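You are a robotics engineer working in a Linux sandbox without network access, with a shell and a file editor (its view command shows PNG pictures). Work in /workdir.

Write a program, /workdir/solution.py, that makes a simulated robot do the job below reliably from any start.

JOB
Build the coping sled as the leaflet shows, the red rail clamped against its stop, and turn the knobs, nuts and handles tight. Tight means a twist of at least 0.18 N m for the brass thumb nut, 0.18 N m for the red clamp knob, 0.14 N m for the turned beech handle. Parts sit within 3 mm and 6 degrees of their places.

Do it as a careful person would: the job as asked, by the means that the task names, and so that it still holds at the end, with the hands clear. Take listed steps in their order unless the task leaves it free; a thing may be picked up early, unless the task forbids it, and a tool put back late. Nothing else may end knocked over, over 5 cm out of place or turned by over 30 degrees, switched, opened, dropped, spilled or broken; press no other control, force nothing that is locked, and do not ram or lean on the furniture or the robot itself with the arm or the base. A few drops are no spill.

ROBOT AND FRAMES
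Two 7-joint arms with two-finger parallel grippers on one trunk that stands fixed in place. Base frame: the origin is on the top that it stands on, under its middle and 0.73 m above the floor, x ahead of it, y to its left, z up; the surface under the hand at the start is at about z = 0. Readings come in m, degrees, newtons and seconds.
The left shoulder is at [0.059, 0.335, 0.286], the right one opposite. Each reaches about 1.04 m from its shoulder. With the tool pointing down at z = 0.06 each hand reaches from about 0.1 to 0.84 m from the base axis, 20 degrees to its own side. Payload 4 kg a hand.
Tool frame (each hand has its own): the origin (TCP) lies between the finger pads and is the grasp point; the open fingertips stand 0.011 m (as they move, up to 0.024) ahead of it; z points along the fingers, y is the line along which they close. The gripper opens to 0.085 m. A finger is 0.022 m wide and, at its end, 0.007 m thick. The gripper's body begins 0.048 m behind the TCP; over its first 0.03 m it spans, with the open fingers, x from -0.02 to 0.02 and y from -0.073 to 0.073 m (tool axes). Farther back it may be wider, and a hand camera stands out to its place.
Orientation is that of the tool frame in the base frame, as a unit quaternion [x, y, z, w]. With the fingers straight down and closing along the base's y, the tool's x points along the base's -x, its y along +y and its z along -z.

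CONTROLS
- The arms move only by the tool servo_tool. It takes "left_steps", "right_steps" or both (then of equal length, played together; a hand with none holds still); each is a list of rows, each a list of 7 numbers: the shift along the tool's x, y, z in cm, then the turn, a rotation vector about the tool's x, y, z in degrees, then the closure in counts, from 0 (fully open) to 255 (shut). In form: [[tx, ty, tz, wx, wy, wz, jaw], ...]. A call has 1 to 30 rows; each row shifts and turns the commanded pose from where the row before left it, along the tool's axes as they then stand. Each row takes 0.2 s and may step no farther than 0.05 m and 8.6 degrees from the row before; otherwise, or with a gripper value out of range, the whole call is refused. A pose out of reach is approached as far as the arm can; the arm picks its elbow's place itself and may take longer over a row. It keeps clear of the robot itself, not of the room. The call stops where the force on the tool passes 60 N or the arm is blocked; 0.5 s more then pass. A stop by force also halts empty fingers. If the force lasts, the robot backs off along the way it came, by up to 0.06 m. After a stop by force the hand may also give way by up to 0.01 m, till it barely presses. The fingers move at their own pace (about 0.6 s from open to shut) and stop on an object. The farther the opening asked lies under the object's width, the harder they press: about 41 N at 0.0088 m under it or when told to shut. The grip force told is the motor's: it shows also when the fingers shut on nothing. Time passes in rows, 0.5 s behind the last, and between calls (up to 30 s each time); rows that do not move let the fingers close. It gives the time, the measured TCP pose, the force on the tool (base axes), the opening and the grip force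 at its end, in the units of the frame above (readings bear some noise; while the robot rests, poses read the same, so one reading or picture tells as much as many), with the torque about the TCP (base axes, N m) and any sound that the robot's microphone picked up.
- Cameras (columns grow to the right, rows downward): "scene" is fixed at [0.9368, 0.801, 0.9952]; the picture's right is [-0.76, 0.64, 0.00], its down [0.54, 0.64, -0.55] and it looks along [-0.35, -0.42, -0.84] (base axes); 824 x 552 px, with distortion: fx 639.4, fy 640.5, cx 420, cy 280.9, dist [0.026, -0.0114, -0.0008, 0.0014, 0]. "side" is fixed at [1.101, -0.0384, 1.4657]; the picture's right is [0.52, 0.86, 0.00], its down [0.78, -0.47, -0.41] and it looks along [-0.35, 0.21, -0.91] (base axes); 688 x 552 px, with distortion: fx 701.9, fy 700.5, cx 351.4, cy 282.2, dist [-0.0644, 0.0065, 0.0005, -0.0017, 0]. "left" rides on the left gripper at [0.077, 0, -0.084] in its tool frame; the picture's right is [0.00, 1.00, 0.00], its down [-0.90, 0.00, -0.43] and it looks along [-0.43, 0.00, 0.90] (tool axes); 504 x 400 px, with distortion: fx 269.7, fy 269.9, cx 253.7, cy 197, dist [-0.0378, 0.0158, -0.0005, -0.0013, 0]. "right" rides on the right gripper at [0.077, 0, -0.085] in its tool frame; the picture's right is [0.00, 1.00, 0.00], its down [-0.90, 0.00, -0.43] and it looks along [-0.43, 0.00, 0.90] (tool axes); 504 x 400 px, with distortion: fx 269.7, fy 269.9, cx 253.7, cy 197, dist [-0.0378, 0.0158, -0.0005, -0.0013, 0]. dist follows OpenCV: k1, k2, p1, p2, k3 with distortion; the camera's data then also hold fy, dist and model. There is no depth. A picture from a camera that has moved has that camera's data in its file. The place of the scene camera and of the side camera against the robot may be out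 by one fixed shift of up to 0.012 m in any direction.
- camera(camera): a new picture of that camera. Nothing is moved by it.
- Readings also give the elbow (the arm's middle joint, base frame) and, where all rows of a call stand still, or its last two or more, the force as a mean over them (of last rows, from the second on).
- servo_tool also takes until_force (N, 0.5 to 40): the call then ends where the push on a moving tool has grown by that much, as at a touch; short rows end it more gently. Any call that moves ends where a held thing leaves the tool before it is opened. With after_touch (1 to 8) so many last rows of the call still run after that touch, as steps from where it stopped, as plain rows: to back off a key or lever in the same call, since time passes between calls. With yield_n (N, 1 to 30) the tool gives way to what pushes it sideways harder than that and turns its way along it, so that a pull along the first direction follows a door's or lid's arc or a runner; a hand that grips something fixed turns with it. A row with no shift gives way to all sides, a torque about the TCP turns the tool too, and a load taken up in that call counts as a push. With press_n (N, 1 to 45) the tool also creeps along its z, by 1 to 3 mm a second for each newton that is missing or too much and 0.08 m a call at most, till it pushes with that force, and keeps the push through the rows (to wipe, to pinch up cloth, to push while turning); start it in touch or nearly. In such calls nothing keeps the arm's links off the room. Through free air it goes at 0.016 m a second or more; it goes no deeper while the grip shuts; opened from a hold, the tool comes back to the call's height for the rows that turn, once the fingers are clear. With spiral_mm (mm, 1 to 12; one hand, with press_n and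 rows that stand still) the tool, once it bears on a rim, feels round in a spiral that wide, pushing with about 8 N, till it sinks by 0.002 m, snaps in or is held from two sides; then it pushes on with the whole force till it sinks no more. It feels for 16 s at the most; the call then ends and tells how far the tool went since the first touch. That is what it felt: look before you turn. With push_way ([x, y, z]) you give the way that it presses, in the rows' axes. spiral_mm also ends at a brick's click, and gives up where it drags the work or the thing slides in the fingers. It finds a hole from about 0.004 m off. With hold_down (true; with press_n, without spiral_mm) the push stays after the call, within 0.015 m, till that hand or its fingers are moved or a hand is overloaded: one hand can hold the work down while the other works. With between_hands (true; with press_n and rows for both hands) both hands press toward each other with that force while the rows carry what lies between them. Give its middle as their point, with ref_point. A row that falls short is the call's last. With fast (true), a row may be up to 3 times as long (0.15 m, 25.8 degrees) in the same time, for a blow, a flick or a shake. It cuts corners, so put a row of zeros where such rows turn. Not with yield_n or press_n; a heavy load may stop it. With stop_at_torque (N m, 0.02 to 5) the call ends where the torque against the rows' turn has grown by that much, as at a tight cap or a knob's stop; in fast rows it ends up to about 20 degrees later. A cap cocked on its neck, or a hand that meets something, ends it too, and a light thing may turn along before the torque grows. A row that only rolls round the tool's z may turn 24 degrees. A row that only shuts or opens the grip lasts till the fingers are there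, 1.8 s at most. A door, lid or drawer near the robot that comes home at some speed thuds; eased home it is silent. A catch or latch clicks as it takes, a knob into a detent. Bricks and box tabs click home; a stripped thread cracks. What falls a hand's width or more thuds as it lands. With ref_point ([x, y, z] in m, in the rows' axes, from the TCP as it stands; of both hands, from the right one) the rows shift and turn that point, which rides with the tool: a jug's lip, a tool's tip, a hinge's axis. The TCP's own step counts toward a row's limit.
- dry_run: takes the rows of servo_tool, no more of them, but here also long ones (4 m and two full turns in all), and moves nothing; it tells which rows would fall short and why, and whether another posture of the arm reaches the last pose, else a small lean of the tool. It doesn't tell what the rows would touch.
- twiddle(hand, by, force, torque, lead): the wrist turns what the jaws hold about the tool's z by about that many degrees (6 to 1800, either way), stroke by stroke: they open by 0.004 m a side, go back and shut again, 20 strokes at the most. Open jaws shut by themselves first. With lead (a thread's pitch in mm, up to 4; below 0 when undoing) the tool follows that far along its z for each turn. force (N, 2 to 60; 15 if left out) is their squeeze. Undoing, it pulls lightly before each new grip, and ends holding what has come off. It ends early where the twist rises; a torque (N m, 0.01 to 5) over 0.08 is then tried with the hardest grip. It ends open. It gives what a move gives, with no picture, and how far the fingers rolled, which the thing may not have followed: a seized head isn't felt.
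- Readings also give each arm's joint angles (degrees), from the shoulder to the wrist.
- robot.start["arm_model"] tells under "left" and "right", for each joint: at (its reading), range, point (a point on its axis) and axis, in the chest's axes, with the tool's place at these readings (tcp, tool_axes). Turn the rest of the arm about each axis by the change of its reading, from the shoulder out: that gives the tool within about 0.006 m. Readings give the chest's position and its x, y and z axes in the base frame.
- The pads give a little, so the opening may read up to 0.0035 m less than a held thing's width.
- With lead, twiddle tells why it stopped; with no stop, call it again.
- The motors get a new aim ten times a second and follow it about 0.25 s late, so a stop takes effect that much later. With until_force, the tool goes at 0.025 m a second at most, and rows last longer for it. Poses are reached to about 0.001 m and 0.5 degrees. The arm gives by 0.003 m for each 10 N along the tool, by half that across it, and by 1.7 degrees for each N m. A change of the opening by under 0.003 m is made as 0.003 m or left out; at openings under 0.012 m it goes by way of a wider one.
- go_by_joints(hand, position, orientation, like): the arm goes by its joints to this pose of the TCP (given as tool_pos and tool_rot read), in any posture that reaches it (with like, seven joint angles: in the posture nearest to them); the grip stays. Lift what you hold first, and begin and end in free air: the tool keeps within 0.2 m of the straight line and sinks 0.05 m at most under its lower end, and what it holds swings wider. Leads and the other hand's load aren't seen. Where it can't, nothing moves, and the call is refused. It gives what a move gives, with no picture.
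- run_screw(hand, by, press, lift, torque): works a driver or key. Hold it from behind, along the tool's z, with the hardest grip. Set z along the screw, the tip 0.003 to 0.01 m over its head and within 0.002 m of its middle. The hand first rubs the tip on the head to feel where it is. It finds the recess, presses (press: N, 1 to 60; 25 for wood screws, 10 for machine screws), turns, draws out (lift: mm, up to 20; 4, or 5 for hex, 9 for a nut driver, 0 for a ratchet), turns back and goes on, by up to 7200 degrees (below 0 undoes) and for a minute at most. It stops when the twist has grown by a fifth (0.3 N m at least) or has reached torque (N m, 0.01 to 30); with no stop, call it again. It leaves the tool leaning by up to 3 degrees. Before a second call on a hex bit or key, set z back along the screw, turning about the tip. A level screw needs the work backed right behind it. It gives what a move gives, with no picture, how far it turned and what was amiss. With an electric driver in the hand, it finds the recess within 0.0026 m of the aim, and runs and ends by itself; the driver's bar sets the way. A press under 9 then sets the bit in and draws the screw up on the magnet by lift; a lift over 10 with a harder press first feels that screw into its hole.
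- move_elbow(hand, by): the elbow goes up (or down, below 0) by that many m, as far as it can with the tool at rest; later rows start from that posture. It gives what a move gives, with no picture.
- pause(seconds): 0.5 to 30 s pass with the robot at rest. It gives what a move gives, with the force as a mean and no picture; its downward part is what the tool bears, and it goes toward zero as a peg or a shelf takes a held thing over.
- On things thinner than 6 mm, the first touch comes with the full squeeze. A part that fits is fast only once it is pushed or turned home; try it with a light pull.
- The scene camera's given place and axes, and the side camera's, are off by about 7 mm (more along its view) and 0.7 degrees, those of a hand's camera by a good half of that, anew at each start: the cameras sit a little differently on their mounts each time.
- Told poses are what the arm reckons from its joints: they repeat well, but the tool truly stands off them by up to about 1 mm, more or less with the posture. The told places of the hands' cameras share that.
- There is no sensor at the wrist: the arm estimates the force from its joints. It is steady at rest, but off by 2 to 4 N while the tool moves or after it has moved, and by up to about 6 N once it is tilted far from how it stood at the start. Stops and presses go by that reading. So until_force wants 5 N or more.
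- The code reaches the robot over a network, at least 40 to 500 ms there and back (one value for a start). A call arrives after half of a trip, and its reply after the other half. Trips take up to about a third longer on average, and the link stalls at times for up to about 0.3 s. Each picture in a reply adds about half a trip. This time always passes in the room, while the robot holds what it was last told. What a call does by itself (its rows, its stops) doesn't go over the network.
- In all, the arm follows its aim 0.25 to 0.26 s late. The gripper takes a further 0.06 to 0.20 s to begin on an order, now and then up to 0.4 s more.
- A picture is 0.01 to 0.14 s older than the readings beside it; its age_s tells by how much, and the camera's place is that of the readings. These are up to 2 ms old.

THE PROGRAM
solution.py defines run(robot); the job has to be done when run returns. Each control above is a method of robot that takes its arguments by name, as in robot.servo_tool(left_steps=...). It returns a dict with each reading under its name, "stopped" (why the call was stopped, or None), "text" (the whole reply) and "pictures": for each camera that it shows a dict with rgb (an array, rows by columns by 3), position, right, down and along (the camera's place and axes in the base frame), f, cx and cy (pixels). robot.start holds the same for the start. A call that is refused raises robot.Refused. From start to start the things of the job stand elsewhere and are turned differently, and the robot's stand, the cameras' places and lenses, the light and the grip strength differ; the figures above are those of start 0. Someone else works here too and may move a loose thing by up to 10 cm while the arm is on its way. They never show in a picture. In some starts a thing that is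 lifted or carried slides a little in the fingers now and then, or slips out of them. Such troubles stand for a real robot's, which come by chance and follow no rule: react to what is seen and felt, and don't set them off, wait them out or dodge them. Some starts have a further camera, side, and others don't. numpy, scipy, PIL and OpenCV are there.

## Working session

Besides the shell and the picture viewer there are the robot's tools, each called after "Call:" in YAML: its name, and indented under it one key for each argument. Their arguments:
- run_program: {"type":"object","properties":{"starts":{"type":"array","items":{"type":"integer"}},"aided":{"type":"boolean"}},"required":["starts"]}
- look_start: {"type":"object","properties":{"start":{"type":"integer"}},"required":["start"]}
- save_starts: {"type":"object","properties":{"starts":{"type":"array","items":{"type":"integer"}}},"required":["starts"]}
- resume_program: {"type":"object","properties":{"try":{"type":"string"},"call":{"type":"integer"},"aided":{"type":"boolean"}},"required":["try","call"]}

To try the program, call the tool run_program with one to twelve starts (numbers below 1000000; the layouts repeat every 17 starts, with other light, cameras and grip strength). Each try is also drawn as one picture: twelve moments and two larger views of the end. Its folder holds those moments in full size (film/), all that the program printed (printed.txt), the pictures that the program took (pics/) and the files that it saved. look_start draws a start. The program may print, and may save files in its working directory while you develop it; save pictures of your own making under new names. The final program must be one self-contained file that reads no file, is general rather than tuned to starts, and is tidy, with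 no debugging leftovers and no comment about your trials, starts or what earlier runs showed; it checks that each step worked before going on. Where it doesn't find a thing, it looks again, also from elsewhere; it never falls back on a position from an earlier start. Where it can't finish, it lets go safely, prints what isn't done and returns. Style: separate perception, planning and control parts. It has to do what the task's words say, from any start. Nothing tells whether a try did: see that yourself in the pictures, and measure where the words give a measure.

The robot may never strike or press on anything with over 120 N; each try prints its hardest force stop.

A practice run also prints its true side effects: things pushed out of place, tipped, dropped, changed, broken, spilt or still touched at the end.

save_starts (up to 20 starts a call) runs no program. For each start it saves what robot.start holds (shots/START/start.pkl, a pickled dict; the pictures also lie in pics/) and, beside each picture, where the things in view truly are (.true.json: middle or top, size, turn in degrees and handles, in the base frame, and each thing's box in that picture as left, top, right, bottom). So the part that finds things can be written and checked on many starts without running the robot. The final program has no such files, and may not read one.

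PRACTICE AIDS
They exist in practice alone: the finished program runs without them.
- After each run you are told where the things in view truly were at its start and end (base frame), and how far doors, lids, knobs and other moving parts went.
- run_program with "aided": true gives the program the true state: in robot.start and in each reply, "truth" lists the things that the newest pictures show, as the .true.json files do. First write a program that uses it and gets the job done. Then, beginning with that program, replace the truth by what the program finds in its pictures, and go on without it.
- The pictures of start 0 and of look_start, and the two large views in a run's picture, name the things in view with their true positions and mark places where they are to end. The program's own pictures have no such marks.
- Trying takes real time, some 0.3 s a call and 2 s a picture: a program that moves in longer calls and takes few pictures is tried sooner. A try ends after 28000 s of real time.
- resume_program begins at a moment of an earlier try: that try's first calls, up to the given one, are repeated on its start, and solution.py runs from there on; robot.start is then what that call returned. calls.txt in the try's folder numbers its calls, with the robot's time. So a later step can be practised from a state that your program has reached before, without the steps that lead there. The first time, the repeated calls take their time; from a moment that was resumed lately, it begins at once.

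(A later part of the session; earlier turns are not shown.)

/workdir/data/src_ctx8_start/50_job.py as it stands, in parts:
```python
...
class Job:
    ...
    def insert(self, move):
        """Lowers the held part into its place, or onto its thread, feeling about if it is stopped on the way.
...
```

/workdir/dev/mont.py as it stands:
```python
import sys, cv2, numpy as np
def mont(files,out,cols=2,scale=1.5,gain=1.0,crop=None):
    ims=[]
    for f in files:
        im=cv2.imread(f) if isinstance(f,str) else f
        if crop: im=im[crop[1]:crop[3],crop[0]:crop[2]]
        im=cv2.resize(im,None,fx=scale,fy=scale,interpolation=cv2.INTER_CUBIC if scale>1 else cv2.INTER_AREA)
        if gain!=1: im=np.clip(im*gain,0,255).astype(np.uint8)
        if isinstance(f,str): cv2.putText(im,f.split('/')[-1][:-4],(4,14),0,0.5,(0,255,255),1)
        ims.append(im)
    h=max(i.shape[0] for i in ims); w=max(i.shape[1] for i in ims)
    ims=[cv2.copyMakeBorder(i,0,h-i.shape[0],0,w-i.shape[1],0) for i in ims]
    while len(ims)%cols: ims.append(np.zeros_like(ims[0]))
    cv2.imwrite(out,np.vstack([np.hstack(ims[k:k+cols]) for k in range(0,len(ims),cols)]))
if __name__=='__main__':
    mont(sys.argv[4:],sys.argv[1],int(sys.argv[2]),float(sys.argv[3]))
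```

Call:
run_program:
  starts: [42,43,44,45,46,47,48,49]

```text
start 42: the program ran to its end; ended at 1455 s after 771 calls; force stops 0; side effects: none; picture: runs/022_start42/film.png
truly, at the start (base frame, m): sled base middle [0.489, 0.186, 0.037], turned 90.0 degrees; amber visor middle [0.58, -0.26, 0.023], turned -173.0 degrees; red trial rail middle [0.506, -0.191, 0.02], turned 97.0 degrees; pine backer block middle [0.646, -0.17, 0.02], turned 52.0 degrees; clamp bar middle [0.465, 0.387, 0.015], turned 180.0 degrees; walnut fence block middle [0.664, -0.083, 0.015], turned 97.0 degrees; yellow locking peg middle [0.707, -0.017, 0.022], turned -140.0 degrees; black collar middle [0.67, 0.39, 0.014], turned 90.0 degrees; visor pillar middle [0.474, 0.489, 0.029], turned 141.0 degrees; nylon washer middle [0.67, 0.45, 0.02], turned 90.0 degrees; walnut fence block middle [0.527, -0.071, 0.015], turned 177.0 degrees; yellow locking peg middle [0.659, -0.022, 0.022], turned -69.0 degrees; black collar middle [0.611, 0.354, 0.01], turned 144.0 degrees; visor pillar middle [0.533, 0.517, 0.029], turned 128.0 degrees; nylon washer middle [0.61, 0.45, 0.02], turned 90.0 degrees; brass thumb nut middle [0.715, 0.452, 0.009], turned -62.0 degrees
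truly, at the end (base frame, m): sled base middle [0.491, 0.185, 0.037], turned 89.0 degrees; amber visor middle [0.425, 0.185, 0.057], turned -91.0 degrees; red trial rail middle [0.485, 0.185, 0.024], turned 89.0 degrees; pine backer block middle [0.449, 0.223, 0.024], turned 89.0 degrees; clamp bar middle [0.511, 0.184, 0.041], turned 89.0 degrees; walnut fence block middle [0.533, 0.223, 0.019], turned -91.0 degrees; yellow locking peg middle [0.469, 0.223, 0.027], turned -103.0 degrees; black collar middle [0.51, 0.146, 0.03], turned 15.0 degrees; visor pillar middle [0.424, 0.071, 0.033], turned 82.0 degrees; nylon washer middle [0.423, 0.07, 0.063], turned 52.0 degrees; walnut fence block middle [0.532, 0.146, 0.019], turned -90.0 degrees; yellow locking peg middle [0.428, 0.224, 0.027], turned -25.0 degrees; black collar middle [0.511, 0.223, 0.03], turned -75.0 degrees; visor pillar middle [0.427, 0.301, 0.033], turned 111.0 degrees; nylon washer middle [0.427, 0.301, 0.063], turned 83.0 degrees; brass thumb nut middle [0.427, 0.301, 0.074], turned -47.0 degrees
Not sure: a fence doesn't show in its place.
The sled is built.

start 43: the program ran to its end; ended at 1876 s after 1173 calls; force stops 0; side effects: none; picture: runs/022_start43/film.png
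truly, at the start (base frame, m): sled base middle [0.521, 0.17, 0.037], turned -80.0 degrees; amber visor middle [0.554, -0.236, 0.023], turned -176.0 degrees; red trial rail middle [0.483, -0.164, 0.02], turned 94.0 degrees; pine backer block middle [0.648, -0.152, 0.02], turned 94.0 degrees; clamp bar middle [0.477, 0.413, 0.015], turned 44.0 degrees; walnut fence block middle [0.705, -0.038, 0.012], turned 11.0 degrees; yellow locking peg middle [0.554, -0.116, 0.031], turned 109.0 degrees; black collar middle [0.381, 0.437, 0.009], turned -91.0 degrees; visor pillar middle [0.491, 0.613, 0.029], turned 1.0 degrees; nylon washer middle [0.668, 0.456, 0.02], turned 89.0 degrees; walnut fence block middle [0.611, -0.061, 0.015], turned 41.0 degrees; yellow locking peg middle [0.428, -0.077, 0.031], turned 179.0 degrees; black collar middle [0.561, 0.362, 0.01], turned -166.0 degrees; visor pillar middle [0.493, 0.566, 0.029], turned -53.0 degrees; nylon washer middle [0.608, 0.457, 0.02], turned 89.0 degrees; brass thumb nut middle [0.719, 0.51, 0.014], turned 88.0 degrees
truly, at the end (base frame, m): sled base middle [0.526, 0.174, 0.037], turned -75.0 degrees; amber visor middle [0.59, 0.19, 0.057], turned -75.0 degrees; red trial rail middle [0.532, 0.176, 0.024], turned 105.0 degrees; pine backer block middle [0.577, 0.148, 0.024], turned 105.0 degrees; clamp bar middle [0.506, 0.168, 0.041], turned -75.0 degrees; walnut fence block middle [0.496, 0.126, 0.019], turned 105.0 degrees; yellow locking peg middle [0.557, 0.142, 0.027], turned 136.0 degrees; black collar middle [0.516, 0.131, 0.03], turned 7.0 degrees; visor pillar middle [0.561, 0.302, 0.033], turned -22.0 degrees; nylon washer middle [0.561, 0.301, 0.063], turned 77.0 degrees; walnut fence block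 middle [0.476, 0.201, 0.019], turned 105.0 degrees; yellow locking peg middle [0.598, 0.153, 0.027], turned -113.0 degrees; black collar middle [0.497, 0.205, 0.03], turned 54.0 degrees; visor pillar middle [0.619, 0.079, 0.033], turned -97.0 degrees; nylon washer middle [0.619, 0.079, 0.063], turned 40.0 degrees; brass thumb nut middle [0.619, 0.079, 0.074], turned 140.0 degrees
The sled is built.

start 44: the program ran to its end; ended at 1586 s after 806 calls; force stops 0; side effects: none; picture: runs/022_start44/film.png
truly, at the start (base frame, m): sled base middle [0.566, 0.166, 0.037], turned -93.0 degrees; amber visor middle [0.556, -0.238, 0.023], turned 180.0 degrees; red trial rail middle [0.491, -0.16, 0.02], turned 90.0 degrees; pine backer block middle [0.661, -0.139, 0.02], turned 110.0 degrees; clamp bar middle [0.559, 0.378, 0.015], turned 36.0 degrees; walnut fence block middle [0.662, -0.074, 0.015], turned 90.0 degrees; yellow locking peg middle [0.361, -0.106, 0.007], turned 104.0 degrees; black collar middle [0.631, 0.538, 0.014], turned 10.0 degrees; visor pillar middle [0.387, 0.497, 0.02], turned -63.0 degrees; nylon washer middle [0.692, 0.457, 0.02], turned 91.0 degrees; walnut fence block middle [0.513, -0.064, 0.015], turned 31.0 degrees; yellow locking peg middle [0.457, 0.07, 0.007], turned -8.0 degrees; black collar middle [0.654, 0.369, 0.014], turned 40.0 degrees; visor pillar middle [0.431, 0.427, 0.029], turned -154.0 degrees; nylon washer middle [0.632, 0.456, 0.02], turned 91.0 degrees; brass thumb nut middle [0.595, 0.454, 0.017], turned -1.0 degrees
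truly, at the end (base frame, m): sled base middle [0.567, 0.167, 0.037], turned -93.0 degrees; amber visor middle [0.633, 0.162, 0.057], turned -94.0 degrees; red trial rail middle [0.573, 0.166, 0.024], turned 87.0 degrees; pine backer block middle [0.608, 0.126, 0.024], turned 85.0 degrees; clamp bar middle [0.547, 0.167, 0.041], turned -93.0 degrees; walnut fence block middle [0.524, 0.13, 0.019], turned 87.0 degrees; yellow locking peg middle [0.587, 0.127, 0.027], turned -103.0 degrees; black collar middle [0.545, 0.129, 0.03], turned -11.0 degrees; visor pillar middle [0.64, 0.278, 0.033], turned -90.0 degrees; nylon washer middle [0.626, 0.048, 0.063], turned 48.0 degrees; walnut fence block middle [0.528, 0.207, 0.019], turned 86.0 degrees; yellow locking peg middle [0.628, 0.124, 0.027], turned 39.0 degrees; black collar middle [0.549, 0.206, 0.03], turned -41.0 degrees; visor pillar middle [0.626, 0.048, 0.033], turned 154.0 degrees; nylon washer middle [0.639, 0.278, 0.063], turned 68.0 degrees; brass thumb nut middle [0.626, 0.048, 0.074], turned -88.0 degrees
Looking again: the handle or the base isn't where it was.
The sled is built.

start 45: the program ran to its end; ended at 1763 s after 891 calls; force stops 0; side effects: none; picture: runs/022_start45/film.png
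truly, at the start (base frame, m): sled base middle [0.584, 0.182, 0.037], turned 107.0 degrees; amber visor middle [0.575, -0.249, 0.023], turned -169.0 degrees; red trial rail middle [0.497, -0.186, 0.02], turned 101.0 degrees; pine backer block middle [0.659, -0.154, 0.02], turned 101.0 degrees; clamp bar middle [0.414, 0.442, 0.015], turned -109.0 degrees; walnut fence block middle [0.697, -0.052, 0.015], turned 74.0 degrees; yellow locking peg middle [0.477, -0.115, 0.031], turned 92.0 degrees; black collar middle [0.507, 0.415, 0.014], turned -23.0 degrees; visor pillar middle [0.734, 0.536, 0.008], turned 91.0 degrees; nylon washer middle [0.673, 0.484, 0.02], turned 90.0 degrees; walnut fence block middle [0.557, -0.09, 0.015], turned -94.0 degrees; yellow locking peg middle [0.471, -0.062, 0.031], turned 84.0 degrees; black collar middle [0.586, 0.427, 0.014], turned -103.0 degrees; visor pillar middle [0.602, 0.532, 0.029], turned -21.0 degrees; nylon washer middle [0.613, 0.483, 0.02], turned 90.0 degrees; brass thumb nut middle [0.673, 0.544, 0.017], turned 90.0 degrees
truly, at the end (base frame, m): sled base middle [0.585, 0.183, 0.037], turned 107.0 degrees; amber visor middle [0.523, 0.164, 0.057], turned 107.0 degrees; red trial rail middle [0.58, 0.181, 0.024], turned 107.0 degrees; pine backer block middle [0.533, 0.206, 0.024], turned 108.0 degrees; clamp bar middle [0.605, 0.188, 0.041], turned 107.0 degrees; walnut fence block middle [0.613, 0.232, 0.019], turned 107.0 degrees; yellow locking peg middle [0.513, 0.2, 0.027], turned 119.0 degrees; black collar middle [0.616, 0.152, 0.03], turned -88.0 degrees; visor pillar middle [0.488, 0.273, 0.033], turned -5.0 degrees; nylon washer middle [0.557, 0.054, 0.063], turned 30.0 degrees; walnut fence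 block middle [0.636, 0.158, 0.019], turned -73.0 degrees; yellow locking peg middle [0.553, 0.213, 0.027], turned 122.0 degrees; black collar middle [0.593, 0.225, 0.03], turned 146.0 degrees; visor pillar middle [0.556, 0.053, 0.033], turned -67.0 degrees; nylon washer middle [0.488, 0.273, 0.063], turned 55.0 degrees; brass thumb nut middle [0.488, 0.273, 0.074], turned 28.0 degrees
Looking again: the collar isn't gripped.
Looking again: the handle or the base isn't where it was.
The sled is built.

start 46: the program ran to its end; ended at 1538 s after 805 calls; force stops 0; side effects: none; picture: runs/022_start46/film.png
truly, at the start (base frame, m): sled base middle [0.557, 0.162, 0.037], turned 21.0 degrees; amber visor middle [0.571, -0.245, 0.023], turned -172.0 degrees; red trial rail middle [0.496, -0.178, 0.02], turned 98.0 degrees; pine backer block middle [0.617, -0.156, 0.02], turned -164.0 degrees; clamp bar middle [0.465, 0.387, 0.015], turned 180.0 degrees; walnut fence block middle [0.694, -0.078, 0.015], turned -87.0 degrees; yellow locking peg middle [0.386, -0.091, 0.022], turned -40.0 degrees; black collar middle [0.678, 0.351, 0.009], turned 11.0 degrees; visor pillar middle [0.567, 0.55, 0.029], turned -42.0 degrees; nylon washer middle [0.67, 0.45, 0.02], turned 90.0 degrees; walnut fence block middle [0.553, -0.069, 0.015], turned 174.0 degrees; yellow locking peg middle [0.487, -0.043, 0.031], turned -147.0 degrees; black collar middle [0.72, 0.583, 0.009], turned -91.0 degrees; visor pillar middle [0.546, 0.381, 0.029], turned 180.0 degrees; nylon washer middle [0.61, 0.45, 0.02], turned 90.0 degrees; brass thumb nut middle [0.67, 0.51, 0.017], turned 90.0 degrees
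truly, at the end (base frame, m): sled base middle [0.556, 0.162, 0.037], turned 21.0 degrees; amber visor middle [0.532, 0.224, 0.057], turned -159.0 degrees; red trial rail middle [0.554, 0.168, 0.024], turned 21.0 degrees; pine backer block middle [0.576, 0.217, 0.024], turned -159.0 degrees; clamp bar middle [0.564, 0.144, 0.041], turned -159.0 degrees; walnut fence block middle [0.607, 0.138, 0.019], turned -159.0 degrees; yellow locking peg middle [0.569, 0.236, 0.027], turned 11.0 degrees; black collar middle [0.527, 0.13, 0.03], turned -47.0 degrees; visor pillar middle [0.639, 0.266, 0.033], turned -74.0 degrees; nylon washer middle [0.425, 0.183, 0.063], turned 50.0 degrees; walnut fence block middle [0.535, 0.11, 0.019], turned -159.0 degrees; yellow locking peg middle [0.584, 0.197, 0.027], turned -115.0 degrees; black collar middle [0.599, 0.158, 0.03], turned -47.0 degrees; visor pillar middle [0.425, 0.183, 0.033], turned 144.0 degrees; nylon washer middle [0.64, 0.265, 0.063], turned 20.0 degrees; brass thumb nut middle [0.425, 0.183, 0.074], turned 21.0 degrees
Looking again: the bar slipped out.
Looking again: the nut slipped out.
The sled is built.

start 47: the program ran to its end; ended at 1638 s after 799 calls; force stops 0; side effects: none; picture: runs/022_start47/film.png
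truly, at the start (base frame, m): sled base middle [0.586, 0.183, 0.037], turned -100.0 degrees; amber visor middle [0.536, -0.228, 0.023], turned 179.0 degrees; red trial rail middle [0.473, -0.149, 0.02], turned 89.0 degrees; pine backer block middle [0.659, -0.167, 0.02], turned -101.0 degrees; clamp bar middle [0.465, 0.387, 0.015], turned 180.0 degrees; walnut fence block middle [0.685, -0.087, 0.015], turned -81.0 degrees; yellow locking peg middle [0.512, -0.026, 0.031], turned -83.0 degrees; black collar middle [0.447, 0.444, 0.014], turned -73.0 degrees; visor pillar middle [0.396, 0.488, 0.029], turned 36.0 degrees; nylon washer middle [0.67, 0.45, 0.02], turned 90.0 degrees; walnut fence block middle [0.585, -0.048, 0.015], turned 109.0 degrees; yellow locking peg middle [0.456, -0.009, 0.031], turned -177.0 degrees; black collar middle [0.606, 0.549, 0.014], turned -76.0 degrees; visor pillar middle [0.691, 0.408, 0.029], turned -127.0 degrees; nylon washer middle [0.61, 0.45, 0.02], turned 90.0 degrees; brass thumb nut middle [0.714, 0.455, 0.01], turned 133.0 degrees
truly, at the end (base frame, m): sled base middle [0.591, 0.183, 0.037], turned -100.0 degrees; amber visor middle [0.656, 0.171, 0.057], turned 79.0 degrees; red trial rail middle [0.599, 0.181, 0.024], turned 79.0 degrees; pine backer block middle [0.626, 0.137, 0.024], turned -100.0 degrees; clamp bar middle [0.571, 0.186, 0.041], turned 80.0 degrees; walnut fence block middle [0.543, 0.152, 0.019], turned -101.0 degrees; yellow locking peg middle [0.605, 0.141, 0.027], turned -52.0 degrees; black collar middle [0.564, 0.148, 0.03], turned -47.0 degrees; visor pillar middle [0.677, 0.284, 0.033], turned -4.0 degrees; nylon washer middle [0.635, 0.058, 0.063], turned 43.0 degrees; walnut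 fence block middle [0.557, 0.229, 0.019], turned 80.0 degrees; yellow locking peg middle [0.647, 0.134, 0.027], turned 87.0 degrees; black collar middle [0.578, 0.224, 0.03], turned -180.0 degrees; visor pillar middle [0.635, 0.058, 0.033], turned -165.0 degrees; nylon washer middle [0.676, 0.284, 0.063], turned 72.0 degrees; brass thumb nut middle [0.635, 0.058, 0.074], turned 132.0 degrees
Not sure: a rail doesn't show in its place.
The sled is built.

start 48: the program ran to its end; ended at 1593 s after 850 calls; force stops 0; side effects: none; picture: runs/022_start48/film.png
truly, at the start (base frame, m): sled base middle [0.544, 0.162, 0.037], turned 177.0 degrees; amber visor middle [0.553, -0.25, 0.023], turned -177.0 degrees; red trial rail middle [0.507, -0.184, 0.02], turned -90.0 degrees; pine backer block middle [0.679, -0.155, 0.02], turned 16.0 degrees; clamp bar middle [0.498, 0.362, 0.015], turned 15.0 degrees; walnut fence block middle [0.684, -0.058, 0.015], turned 28.0 degrees; yellow locking peg middle [0.496, -0.027, 0.022], turned -154.0 degrees; black collar middle [0.487, 0.484, 0.014], turned 156.0 degrees; visor pillar middle [0.643, 0.378, 0.029], turned -161.0 degrees; nylon washer middle [0.674, 0.439, 0.02], turned 92.0 degrees; walnut fence block middle [0.51, -0.093, 0.015], turned 126.0 degrees; yellow locking peg middle [0.581, 0.017, 0.022], turned -180.0 degrees; black collar middle [0.432, 0.419, 0.014], turned 100.0 degrees; visor pillar middle [0.708, 0.378, 0.029], turned 101.0 degrees; nylon washer middle [0.614, 0.437, 0.02], turned 92.0 degrees; brass thumb nut middle [0.648, 0.483, 0.017], turned -51.0 degrees
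truly, at the end (base frame, m): sled base middle [0.546, 0.161, 0.037], turned 178.0 degrees; amber visor middle [0.544, 0.096, 0.057], turned 178.0 degrees; red trial rail middle [0.546, 0.155, 0.024], turned 178.0 degrees; pine backer block middle [0.506, 0.121, 0.024], turned 178.0 degrees; clamp bar middle [0.547, 0.182, 0.041], turned -2.0 degrees; walnut fence block middle [0.509, 0.204, 0.019], turned -2.0 degrees; yellow locking peg middle [0.507, 0.141, 0.027], turned -134.0 degrees; black collar middle [0.586, 0.18, 0.03], turned 118.0 degrees; visor pillar middle [0.659, 0.092, 0.033], turned -177.0 degrees; nylon washer middle [0.659, 0.092, 0.063], turned 64.0 degrees; walnut fence block middle [0.586, 0.201, 0.019], turned -2.0 degrees; yellow locking peg middle [0.506, 0.099, 0.027], turned 57.0 degrees; black collar middle [0.509, 0.184, 0.03], turned 57.0 degrees; visor pillar middle [0.429, 0.101, 0.033], turned 59.0 degrees; nylon washer middle [0.428, 0.1, 0.063], turned 44.0 degrees; brass thumb nut middle [0.659, 0.091, 0.074], turned -120.0 degrees
Looking again: the rail slipped out.
Looking again: the visor slipped out.
The sled is built.

start 49: the program ran to its end; ended at 2489 s after 1273 calls; force stops 0; side effects: none; picture: runs/022_start49/film.png
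truly, at the start (base frame, m): sled base middle [0.568, 0.201, 0.037], turned 165.0 degrees; amber visor middle [0.553, -0.257, 0.023], turned -178.0 degrees; red trial rail middle [0.486, -0.182, 0.02], turned 92.0 degrees; pine backer block middle [0.65, -0.176, 0.02], turned 92.0 degrees; clamp bar middle [0.453, 0.399, 0.015], turned 178.0 degrees; walnut fence block middle [0.678, -0.08, 0.015], turned -20.0 degrees; yellow locking peg middle [0.389, 0.044, 0.007], turned 12.0 degrees; black collar middle [0.557, 0.377, 0.014], turned 8.0 degrees; visor pillar middle [0.492, 0.516, 0.029], turned -23.0 degrees; nylon washer middle [0.66, 0.453, 0.02], turned 88.0 degrees; walnut fence block middle [0.51, -0.1, 0.015], turned -116.0 degrees; yellow locking peg middle [0.58, -0.064, 0.031], turned 165.0 degrees; black collar middle [0.536, 0.524, 0.014], turned -5.0 degrees; visor pillar middle [0.36, 0.497, 0.008], turned -92.0 degrees; nylon washer middle [0.6, 0.455, 0.02], turned 88.0 degrees; brass thumb nut middle [0.663, 0.513, 0.017], turned 88.0 degrees
truly, at the end (base frame, m): sled base middle [0.567, 0.203, 0.037], turned 165.0 degrees; amber visor middle [0.55, 0.14, 0.057], turned -15.0 degrees; red trial rail middle [0.565, 0.198, 0.024], turned 165.0 degrees; pine backer block middle [0.519, 0.171, 0.024], turned 165.0 degrees; clamp bar middle [0.573, 0.223, 0.041], turned 165.0 degrees; walnut fence block middle [0.54, 0.253, 0.019], turned -15.0 degrees; yellow locking peg middle [0.514, 0.151, 0.027], turned -103.0 degrees; black collar middle [0.61, 0.212, 0.03], turned -8.0 degrees; visor pillar middle [0.661, 0.11, 0.033], turned -60.0 degrees; nylon washer middle [0.439, 0.168, 0.063], turned 70.0 degrees; walnut fence block middle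 [0.615, 0.233, 0.019], turned -15.0 degrees; yellow locking peg middle [0.525, 0.192, 0.027], turned -177.0 degrees; black collar middle [0.535, 0.233, 0.03], turned -76.0 degrees; visor pillar middle [0.439, 0.17, 0.033], turned -173.0 degrees; nylon washer middle [0.661, 0.11, 0.063], turned 52.0 degrees; brass thumb nut middle [0.661, 0.11, 0.074], turned 19.0 degrees
Looking again: the washer slipped out.
Not sure: a nut has had all its turns, but doesn't feel tight.
The sled is built.
```

```bash
cd /workdir; python3 dev/truth.py <<'E'
42: sled base middle [0.491, 0.185, 0.037], turned 89.0 degrees; amber visor middle [0.425, 0.185, 0.057], turned -91.0 degrees; red trial rail middle [0.485, 0.185, 0.024], turned 89.0 degrees; pine backer block middle [0.449, 0.223, 0.024], turned 89.0 degrees; clamp bar middle [0.511, 0.184, 0.041], turned 89.0 degrees; walnut fence block middle [0.533, 0.223, 0.019], turned -91.0 degrees; yellow locking peg middle [0.469, 0.223, 0.027], turned -103.0 degrees; black collar middle [0.51, 0.146, 0.03], turned 15.0 degrees; visor pillar middle [0.424, 0.071, 0.033], turned 82.0 degrees; nylon washer middle [0.423, 0.07, 0.063], turned 52.0 degrees; walnut fence block middle [0.532, 0.146, 0.019], turned -90.0 degrees; yellow locking peg middle [0.428, 0.224, 0.027], turned -25.0 degrees; black collar middle [0.511, 0.223, 0.03], turned -75.0 degrees; visor pillar middle [0.427, 0.301, 0.033], turned 111.0 degrees; nylon washer middle [0.427, 0.301, 0.063], turned 83.0 degrees; brass thumb nut middle [0.427, 0.301, 0.074], turned -47.0 degrees
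43: sled base middle [0.526, 0.174, 0.037], turned -75.0 degrees; amber visor middle [0.59, 0.19, 0.057], turned -75.0 degrees; red trial rail middle [0.532, 0.176, 0.024], turned 105.0 degrees; pine backer block middle [0.577, 0.148, 0.024], turned 105.0 degrees; clamp bar middle [0.506, 0.168, 0.041], turned -75.0 degrees; walnut fence block middle [0.496, 0.126, 0.019], turned 105.0 degrees; yellow locking peg middle [0.557, 0.142, 0.027], turned 136.0 degrees; black collar middle [0.516, 0.131, 0.03], turned 7.0 degrees; visor pillar middle [0.561, 0.302, 0.033], turned -22.0 degrees; nylon washer middle [0.561, 0.301, 0.063], turned 77.0 degrees; walnut fence block middle [0.476, 0.201, 0.019], turned 105.0 degrees; yellow locking peg middle [0.598, 0.153, 0.027], turned -113.0 degrees; black collar middle [0.497, 0.205, 0.03], turned 54.0 degrees; visor pillar middle [0.619, 0.079, 0.033], turned -97.0 degrees; nylon washer middle [0.619, 0.079, 0.063], turned 40.0 degrees; brass thumb nut middle [0.619, 0.079, 0.074], turned 140.0 degrees
44: sled base middle [0.567, 0.167, 0.037], turned -93.0 degrees; amber visor middle [0.633, 0.162, 0.057], turned -94.0 degrees; red trial rail middle [0.573, 0.166, 0.024], turned 87.0 degrees; pine backer block middle [0.608, 0.126, 0.024], turned 85.0 degrees; clamp bar middle [0.547, 0.167, 0.041], turned -93.0 degrees; walnut fence block middle [0.524, 0.13, 0.019], turned 87.0 degrees; yellow locking peg middle [0.587, 0.127, 0.027], turned -103.0 degrees; black collar middle [0.545, 0.129, 0.03], turned -11.0 degrees; visor pillar middle [0.64, 0.278, 0.033], turned -90.0 degrees; nylon washer middle [0.626, 0.048, 0.063], turned 48.0 degrees; walnut fence block middle [0.528, 0.207, 0.019], turned 86.0 degrees; yellow locking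 peg middle [0.628, 0.124, 0.027], turned 39.0 degrees; black collar middle [0.549, 0.206, 0.03], turned -41.0 degrees; visor pillar middle [0.626, 0.048, 0.033], turned 154.0 degrees; nylon washer middle [0.639, 0.278, 0.063], turned 68.0 degrees; brass thumb nut middle [0.626, 0.048, 0.074], turned -88.0 degrees
45: sled base middle [0.585, 0.183, 0.037], turned 107.0 degrees; amber visor middle [0.523, 0.164, 0.057], turned 107.0 degrees; red trial rail middle [0.58, 0.181, 0.024], turned 107.0 degrees; pine backer block middle [0.533, 0.206, 0.024], turned 108.0 degrees; clamp bar middle [0.605, 0.188, 0.041], turned 107.0 degrees; walnut fence block middle [0.613, 0.232, 0.019], turned 107.0 degrees; yellow locking peg middle [0.513, 0.2, 0.027], turned 119.0 degrees; black collar middle [0.616, 0.152, 0.03], turned -88.0 degrees; visor pillar middle [0.488, 0.273, 0.033], turned -5.0 degrees; nylon washer middle [0.557, 0.054, 0.063], turned 30.0 degrees; walnut fence block middle [0.636, 0.158, 0.019], turned -73.0 degrees; yellow locking peg middle [0.553, 0.213, 0.027], turned 122.0 degrees; black collar middle [0.593, 0.225, 0.03], turned 146.0 degrees; visor pillar middle [0.556, 0.053, 0.033], turned -67.0 degrees; nylon washer middle [0.488, 0.273, 0.063], turned 55.0 degrees; brass thumb nut middle [0.488, 0.273, 0.074], turned 28.0 degrees
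46: sled base middle [0.556, 0.162, 0.037], turned 21.0 degrees; amber visor middle [0.532, 0.224, 0.057], turned -159.0 degrees; red trial rail middle [0.554, 0.168, 0.024], turned 21.0 degrees; pine backer block middle [0.576, 0.217, 0.024], turned -159.0 degrees; clamp bar middle [0.564, 0.144, 0.041], turned -159.0 degrees; walnut fence block middle [0.607, 0.138, 0.019], turned -159.0 degrees; yellow locking peg middle [0.569, 0.236, 0.027], turned 11.0 degrees; black collar middle [0.527, 0.13, 0.03], turned -47.0 degrees; visor pillar middle [0.639, 0.266, 0.033], turned -74.0 degrees; nylon washer middle [0.425, 0.183, 0.063], turned 50.0 degrees; walnut fence block middle [0.535, 0.11, 0.019], turned -159.0 degrees; yellow locking peg middle [0.584, 0.197, 0.027], turned -115.0 degrees; black collar middle [0.599, 0.158, 0.03], turned -47.0 degrees; visor pillar middle [0.425, 0.183, 0.033], turned 144.0 degrees; nylon washer middle [0.64, 0.265, 0.063], turned 20.0 degrees; brass thumb nut middle [0.425, 0.183, 0.074], turned 21.0 degrees
47: sled base middle [0.591, 0.183, 0.037], turned -100.0 degrees; amber visor middle [0.656, 0.171, 0.057], turned 79.0 degrees; red trial rail middle [0.599, 0.181, 0.024], turned 79.0 degrees; pine backer block middle [0.626, 0.137, 0.024], turned -100.0 degrees; clamp bar middle [0.571, 0.186, 0.041], turned 80.0 degrees; walnut fence block middle [0.543, 0.152, 0.019], turned -101.0 degrees; yellow locking peg middle [0.605, 0.141, 0.027], turned -52.0 degrees; black collar middle [0.564, 0.148, 0.03], turned -47.0 degrees; visor pillar middle [0.677, 0.284, 0.033], turned -4.0 degrees; nylon washer middle [0.635, 0.058, 0.063], turned 43.0 degrees; walnut fence block middle [0.557, 0.229, 0.019], turned 80.0 degrees; yellow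 locking peg middle [0.647, 0.134, 0.027], turned 87.0 degrees; black collar middle [0.578, 0.224, 0.03], turned -180.0 degrees; visor pillar middle [0.635, 0.058, 0.033], turned -165.0 degrees; nylon washer middle [0.676, 0.284, 0.063], turned 72.0 degrees; brass thumb nut middle [0.635, 0.058, 0.074], turned 132.0 degrees
48: sled base middle [0.546, 0.161, 0.037], turned 178.0 degrees; amber visor middle [0.544, 0.096, 0.057], turned 178.0 degrees; red trial rail middle [0.546, 0.155, 0.024], turned 178.0 degrees; pine backer block middle [0.506, 0.121, 0.024], turned 178.0 degrees; clamp bar middle [0.547, 0.182, 0.041], turned -2.0 degrees; walnut fence block middle [0.509, 0.204, 0.019], turned -2.0 degrees; yellow locking peg middle [0.507, 0.141, 0.027], turned -134.0 degrees; black collar middle [0.586, 0.18, 0.03], turned 118.0 degrees; visor pillar middle [0.659, 0.092, 0.033], turned -177.0 degrees; nylon washer middle [0.659, 0.092, 0.063], turned 64.0 degrees; walnut fence block middle [0.586, 0.201, 0.019], turned -2.0 degrees; yellow locking peg middle [0.506, 0.099, 0.027], turned 57.0 degrees; black collar middle [0.509, 0.184, 0.03], turned 57.0 degrees; visor pillar middle [0.429, 0.101, 0.033], turned 59.0 degrees; nylon washer middle [0.428, 0.1, 0.063], turned 44.0 degrees; brass thumb nut middle [0.659, 0.091, 0.074], turned -120.0 degrees
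49: sled base middle [0.567, 0.203, 0.037], turned 165.0 degrees; amber visor middle [0.55, 0.14, 0.057], turned -15.0 degrees; red trial rail middle [0.565, 0.198, 0.024], turned 165.0 degrees; pine backer block middle [0.519, 0.171, 0.024], turned 165.0 degrees; clamp bar middle [0.573, 0.223, 0.041], turned 165.0 degrees; walnut fence block middle [0.54, 0.253, 0.019], turned -15.0 degrees; yellow locking peg middle [0.514, 0.151, 0.027], turned -103.0 degrees; black collar middle [0.61, 0.212, 0.03], turned -8.0 degrees; visor pillar middle [0.661, 0.11, 0.033], turned -60.0 degrees; nylon washer middle [0.439, 0.168, 0.063], turned 70.0 degrees; walnut fence block middle [0.615, 0.233, 0.019], turned -15.0 degrees; yellow locking peg middle [0.525, 0.192, 0.027], turned -177.0 degrees; black collar middle [0.535, 0.233, 0.03], turned -76.0 degrees; visor pillar middle [0.439, 0.17, 0.033], turned -173.0 degrees; nylon washer middle [0.661, 0.11, 0.063], turned 52.0 degrees; brass thumb nut middle [0.661, 0.11, 0.074], turned 19.0 degrees
E
cat > dev/last.py <<'E'
import sys, glob, cv2
sys.path.insert(0,'/workdir/dev')
from mont import mont
out=sys.argv[1]; files=[]
for r in sys.argv[2:]:
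    f=sorted(glob.glob(f'/workdir/runs/{r}/pics/*_left.png'), key=lambda p:int(p.split('/')[-1].split('_')[0]))
    for p in f[-3:][:2]:
        im=cv2.imread(p); cv2.putText(im,r[-7:],(4,14),0,0.5,(0,255,255),1); files.append(im)
mont(files,out,4,0.9)
E
python3 dev/last.py /tmp/last.png 022_start4{2,3,4,5,6,7,8,9}
```

```text
42 15 parts; worst 1.3 mm (pine backer block); worst turn 1 ; rail 0.4
43 15 parts; worst 1.3 mm (black collar); worst turn 0 ; rail 0.7
44 15 parts; worst 1.3 mm (clamp bar); worst turn 2 ; rail 0.8
45 15 parts; worst 1.4 mm (clamp bar); worst turn 1 ; rail 0.9
46 15 parts; worst 1.4 mm (visor pillar); worst turn 0 ; rail 0.6
47 15 parts; worst 2.3 mm (red trial rail); worst turn 1 ; rail 2.3
48 15 parts; worst 1.8 mm (visor pillar); worst turn 0 ; rail 0.5
49 15 parts; worst 1.3 mm (visor pillar); worst turn 0 ; rail 1.0
```

View /tmp/last.png

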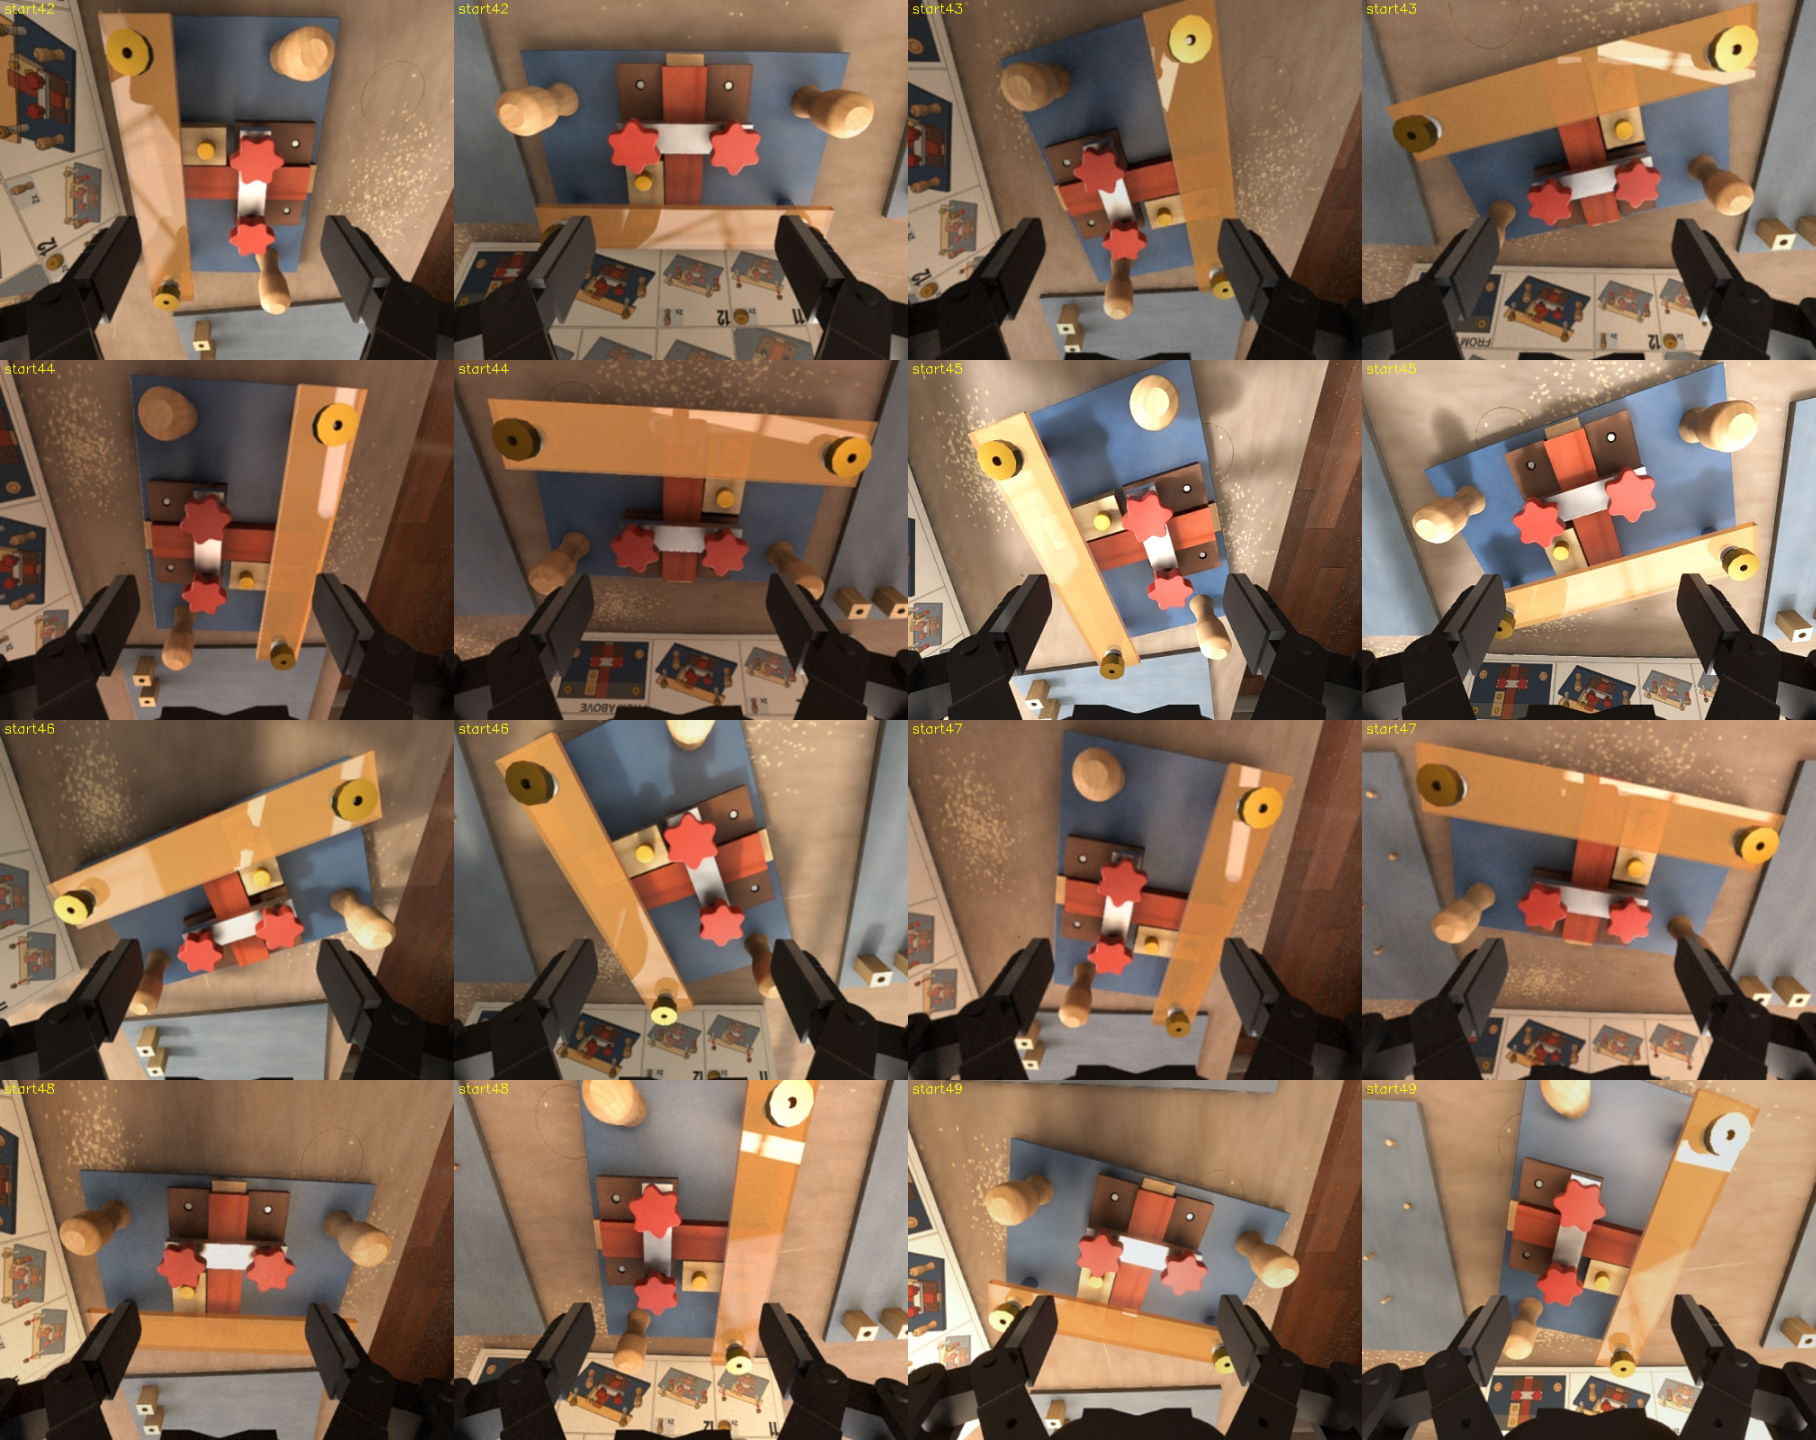

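```bash
cd /workdir; awk '/STEP 16/,/STEP 18/' runs/019_start31/log.txt | grep 'stroke\|twists\|STEP\|gripped' | cut -c1-200 | head -70
```

```text
STEP 16 nut clock 859.2 real 1430 cpu 63
   gripped w 26.3/26.2 F 19.9 off [ 0.1  0.1 -0.1]
   stroke t=886.6 to go 2040 above 5.9 side [ 0.1 -0. ] F [ 1.1 -0.8  1.2] Tz 0.25 j7 92.2 w 0.0263 elbow z 0.46 stop True
   twists [0.04 0.01 0.06 0.16 0.14 0.04 0.06 0.1  0.12 0.16 0.12 0.05] idle -0.05 ev -0.17 [-0.8  1.6  6. ]
   stroke t=902.0 to go 1993 above 6.4 side [ 0. -0.] F [-0.8  1.6  6. ] Tz 0.0 j7 -53.2 w 0.0263 elbow z 0.48 stop False
   stroke t=909.6 to go 1740 above 5.6 side [0.3 0.3] F [-0.7  1.5  6.5] Tz 0.08 j7 92.3 w 0.0263 elbow z 0.47 stop False
   stroke t=919.3 to go 1500 above 5.2 side [0.3 0.2] F [-1.9  0.9  5.9] Tz 0.08 j7 90.9 w 0.0259 elbow z 0.45 stop False
   stroke t=929.2 to go 1260 above 4.2 side [0.4 0.2] F [-1.8 -0.9  5.6] Tz 0.02 j7 92.1 w 0.0259 elbow z 0.46 stop False
   stroke t=939.1 to go 1020 above 3.7 side [0.6 0.4] F [-0.1  1.8  5.5] Tz 0.06 j7 90.1 w 0.0259 elbow z 0.45 stop False
   stroke t=949.0 to go 780 above 3.0 side [-0.2 -0.2] F [0.3 1.4 5.4] Tz 0.04 j7 93.9 w 0.0259 elbow z 0.47 stop False
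   stroke t=960.4 to go 540 above 2.2 side [ 0. -0.] F [0.8 0.5 5.8] Tz 0.04 j7 93.5 w 0.0259 elbow z 0.47 stop False
   stroke t=971.8 to go 300 above 1.6 side [-0.1 -0.3] F [-0.2  1.9  6.9] Tz -0.14 j7 93.3 w 0.0259 elbow z 0.47 stop False
   stroke t=981.7 to go 60 above 0.8 side [ 0.1 -0.4] F [-0.1  2.   5.8] Tz -0.03 j7 90.6 w 0.0259 elbow z 0.45 stop False
   twists [-0.02 -0.05 -0.24 -0.29] idle 0.05 ev -1.0 [0.6 1.2 6.8]
   stroke t=991.1 to go 44 above 1.0 side [0.1 0.5] F [0.6 1.2 6.8] Tz -0.24 j7 -83.0 w 0.0259 elbow z 0.47 stop False
   stroke t=994.5 to go 13 above 1.3 side [ 0.2 -0. ] F [2.  0.6 0.9] Tz 0.0 j7 -60.9 w 0.0259 elbow z 0.50 stop True
   twists [0.   0.08 0.21 0.19 0.23 0.16 0.11 0.06 0.06 0.11 0.18 0.06] idle 0.05 ev 0.25 [-0.3  1.3  3.9]
   stroke t=1007.6 to go -35 above -0.1 side [ 0.2 -0.1] F [-0.3  1.3  3.9] Tz 0.11 j7 -63.2 w 0.0266 elbow z 0.47 stop False
   stroke t=1015.7 to go -300 above -2.6 side [0.  0.4] F [ 2.3  0.7 -0.7] Tz 0.13 j7 90.8 w 0.0266 elbow z 0.45 stop False
   twists [-0.03 -0.02 -0.09  0.14  0.13  0.17  0.2   0.22  0.18  0.07  0.1   0.28] idle 0.05 ev 0.15 [1.6 0.6 3.2]
   stroke t=1031.3 to go -348 above -1.8 side [0.5 0.4] F [1.6 0.6 3.2] Tz 0.33 j7 -55.0 w 0.0259 elbow z 0.48 stop False
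   stroke t=1039.6 to go -600 above -3.1 side [0.4 0.2] F [2.9 2.3 1.9] Tz -0.15 j7 92.1 w 0.0266 elbow z 0.46 stop False
   twists [-0.03  0.04  0.08  0.18  0.25  0.2   0.18  0.27  0.07  0.02  0.12  0.24] idle 0.05 ev 0.42 [2.1 0.1 2.6]
   stroke t=1055.9 to go -648 above -2.7 side [0.4 0.2] F [2.1 0.1 2.6] Tz 0.29 j7 -55.3 w 0.0259 elbow z 0.49 stop False
   stroke t=1060.4 to go -679 above -2.4 side [ 0.1 -0.3] F [-0.4  0.   0.9] Tz 0.02 j7 -86.5 w 0.0259 elbow z 0.50 stop True
   twists [ 0.26  0.16  0.11  0.06 -0.04  0.01  0.09  0.19  0.14  0.06  0.2   0.17] idle 0.03 ev 0.21 [ 1.8 -0.2  4. ]
   stroke t=1072.4 to go -727 above -3.6 side [-0.1 -0.6] F [ 1.8 -0.2  4. ] Tz 0.2 j7 -43.5 w 0.0266 elbow z 0.51 stop False
   stroke t=1082.0 to go -953 above -4.7 side [ 0.3 -1. ] F [2.6 0.4 1.3] Tz -0.19 j7 85.5 w 0.0259 elbow z 0.46 stop True
   twists [ 0.08  0.05 -0.04 -0.09 -0.15 -0.15] idle 0.01 ev -0.9 [ 1.6 -0.2  3.6]
   stroke t=1093.2 to go -977 above -2.4 side [ 0.2 -1.7] F [ 1.6 -0.2  3.6] Tz -0.14 j7 -85.5 w 0.0263 elbow z 0.48 stop False
STEP 17 nut clock 1097.9 real 2151 cpu 64
   gripped w 26.3/26.2 F 19.8 off [-0.7  0.1 -0. ]
   stroke t=1127.2 to go 2040 above 4.5 side [-0.7  0.1] F [1.4 2.  6.8] Tz -0.11 j7 73.5 w 0.0259 elbow z 0.57 stop False
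   stroke t=1136.2 to go 1800 above 3.5 side [-0.3  0.4] F [0.3 2.1 5.7] Tz 0.0 j7 71.5 w 0.0259 elbow z 0.55 stop False
   stroke t=1146.5 to go 1560 above 3.1 side [0.6 0.8] F [0.8 2.9 6.6] Tz -0.01 j7 72.0 w 0.0259 elbow z 0.56 stop False
   stroke t=1155.3 to go 1320 above 2.0 side [0.1 0.7] F [0.7 2.7 5.6] Tz -0.08 j7 72.3 w 0.0259 elbow z 0.56 stop False
   stroke t=1164.9 to go 1080 above 1.7 side [-0.5  0.7] F [1.  2.1 8.5] Tz -0.12 j7 70.4 w 0.0259 elbow z 0.55 stop False
   stroke t=1175.4 to go 840 above 0.7 side [0. 1.] F [0.9 2.6 6.8] Tz -0.01 j7 69.0 w 0.0259 elbow z 0.54 stop False
   stroke t=1186.0 to go 600 above -0.1 side [-0.4  0.7] F [0.7 2.6 5.4] Tz -0.08 j7 71.0 w 0.0259 elbow z 0.55 stop False
   stroke t=1196.7 to go 360 above -0.9 side [-0.2  0.8] F [0.6 2.4 7. ] Tz 0.01 j7 72.6 w 0.0259 elbow z 0.56 stop False
   stroke t=1205.8 to go 120 above -1.7 side [-0.4  0.7] F [0.5 2.9 7.4] Tz -0.09 j7 71.9 w 0.0259 elbow z 0.56 stop False
   stroke t=1215.3 to go -9 above -1.5 side [-0.5  1. ] F [ 2.3 -0.1  1.6] Tz 0.02 j7 0.9 w 0.0259 elbow z 0.64 stop True
   twists [0.17 0.2  0.15 0.09 0.15 0.2  0.15 0.14 0.14 0.2  0.31 0.35] idle -0.03 ev 1.05 [0.8 0.4 4.3]
   stroke t=1228.8 to go -56 above -3.7 side [0.  0.8] F [0.8 0.4 4.3] Tz 0.32 j7 -16.9 w 0.0263 elbow z 0.58 stop False
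   twists [0.32 0.27 0.27 0.16 0.1  0.15 0.29 0.26 0.29 0.25 0.23] idle -0.03 ev 1.49 [1.8 0.  0.8]
   stroke t=1240.6 to go -101 above -5.0 side [-0.3  0.9] F [1.8 0.  0.8] Tz 0.2 j7 -20.4 w 0.0266 elbow z 0.49 stop False
STEP 18 handle clock 1247.5 real 2526 cpu 66
```

```bash
cd /workdir; grep -H 'final rail' runs/0{17,18,19,20}*/log.txt | cut -c6-140; grep -H -A8 'move rail' runs/020_start36/log.txt | cut -c1-200 | head -30; ls runs/022_start47/pics/*_left.png | xargs -n1 basename | sort -n | head -60 | tr '\n' ' '
```

```text
017_start5/log.txt:   final rail kept [0.8 0.5 0.1] seen (np.float64(0.67), array([0.5, 0.9, 0.3]))
017_start6/log.txt:   final rail kept [1.1 0.2 0.6] seen (np.float64(0.74), array([1.6, 1. , 1. ]))
017_start7/log.txt:   final rail kept [0.4 0.6 0.2] seen None
017_start8/log.txt:   final rail kept [0.4 0.2 0.1] seen None
018_start26/log.txt:   final rail kept [0.8 0.  0.3] seen (np.float64(0.85), array([0.8, 0.2, 0.3]))
018_start27/log.txt:   final rail kept [0.5 0.6 0.3] seen (np.float64(0.84), array([0.6, 0.1, 0.4]))
018_start28/log.txt:   final rail kept [0.3 0.2 0.1] seen None
018_start29/log.txt:   final rail kept [0.5 0.5 0.2] seen (np.float64(0.74), array([0.5, 1.1, 0.9]))
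019_start30/log.txt:   final rail kept [0.4 0.7 0.1] seen (np.float64(0.8), array([1.5, 0.3, 0.3]))
019_start31/log.txt:   final rail kept [0.7 0.3 0.4] seen (np.float64(0.77), array([0.3, 0.2, 0.3]))
019_start32/log.txt:   final rail kept [1.3 0.1 0.3] seen (np.float64(0.75), array([1.3, 0.1, 0.4]))
019_start33/log.txt:   final rail kept [0.3 0.5 0.2] seen None
020_start36/log.txt:   final rail kept [1.2 1.4 1. ] seen (np.float64(0.66), array([0.8, 1.5, 1.1]))
020_start37/log.txt:   final rail kept [1.3 1.  0.5] seen (np.float64(0.68), array([0.9, 0.5, 0.4]))
020_start39/log.txt:   final rail kept [1.  1.2 0.2] seen (np.float64(0.71), array([0.9, 0.6, 0.4]))
020_start40/log.txt:   final rail kept [0.4 0.3 0.1] seen (np.float64(0.64), array([0.6, 0.8, 0.5]))
runs/020_start36/log.txt:  t=232 move rail [ 0.487 -0.158  0.019] tilt 0 sc 0.87 left c1.3 tilts 0/0 w36 gaps 8/4 drop 0 -> place
runs/020_start36/log.txt-   fly right rows 15 z 0.240 miss 0.9 0.2 j [ 91. -14.  69.  14.]
runs/020_start36/log.txt-   fly left rows 19 z 0.240 miss 3.3 0.3 j [ 60.  12.  68. -55.]
runs/020_start36/log.txt-   w013 base 0.00/0 [ 0.  0. -0.] [0. 0. 0.] slack [-0.5  0.8 -0.6] | rail 0.78 [-0.9  0.5  0. ] [-0.  -0.  -0.1]
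runs/020_start36/log.txt-   gripped w 36.0/36.1 F 21.6 off [ 0.5  0.9 -0.2]
runs/020_start36/log.txt-   >> left hand out of reach, approached as far as the arm can: row 1
runs/020_start36/log.txt-   fly left rows 13 z 0.133 miss 0.8 0.4 j [87. 11. 56. 75.]
runs/020_start36/log.txt-   w014 base 0.62/176 [0.  1.1 0. ] [-0. -0.  0.] slack [ 0.   1.2 -0. ] | held 0.70 [ 0.2  0.1 -0.1] [0.  0.3 0.2]
runs/020_start36/log.txt-   w015 base 0.50/111 [-0.3 -0.1 -0. ] [-0.  -0.   0.1] slack [0.  0.7 0.1] | held 0.78 [0.1 0.  0.1] [ 0. -0.  0.]
000_left.png 022_left.png 024_left.png 027_left.png 029_left.png 032_left.png 034_left.png 037_left.png 039_left.png 042_left.png 045_left.png 056_left.png 060_left.png 071_left.png 129_left.png 139_left.png 143_left.png 154_left.png 156_left.png 166_left.png 169_left.png 179_left.png 181_left.png 191_left.png 194_left.png 204_left.png 207_left.png 216_left.png 220_left.png 229_left.png 232_left.png 241_left.png 245_left.png 254_left.png 256_left.png 266_left.png 269_left.png 280_left.png 282_left.png 292_left.png 295_left.png 333_left.png 335_left.png 345_left.png 352_left.png 354_left.png 356_left.png 358_left.png 362_left.png 365_left.png 374_left.png 382_left.png 384_left.png 394_left.png 397_left.png 438_left.png 440_left.png 449_left.png 452_left.png 461_left.png 
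```

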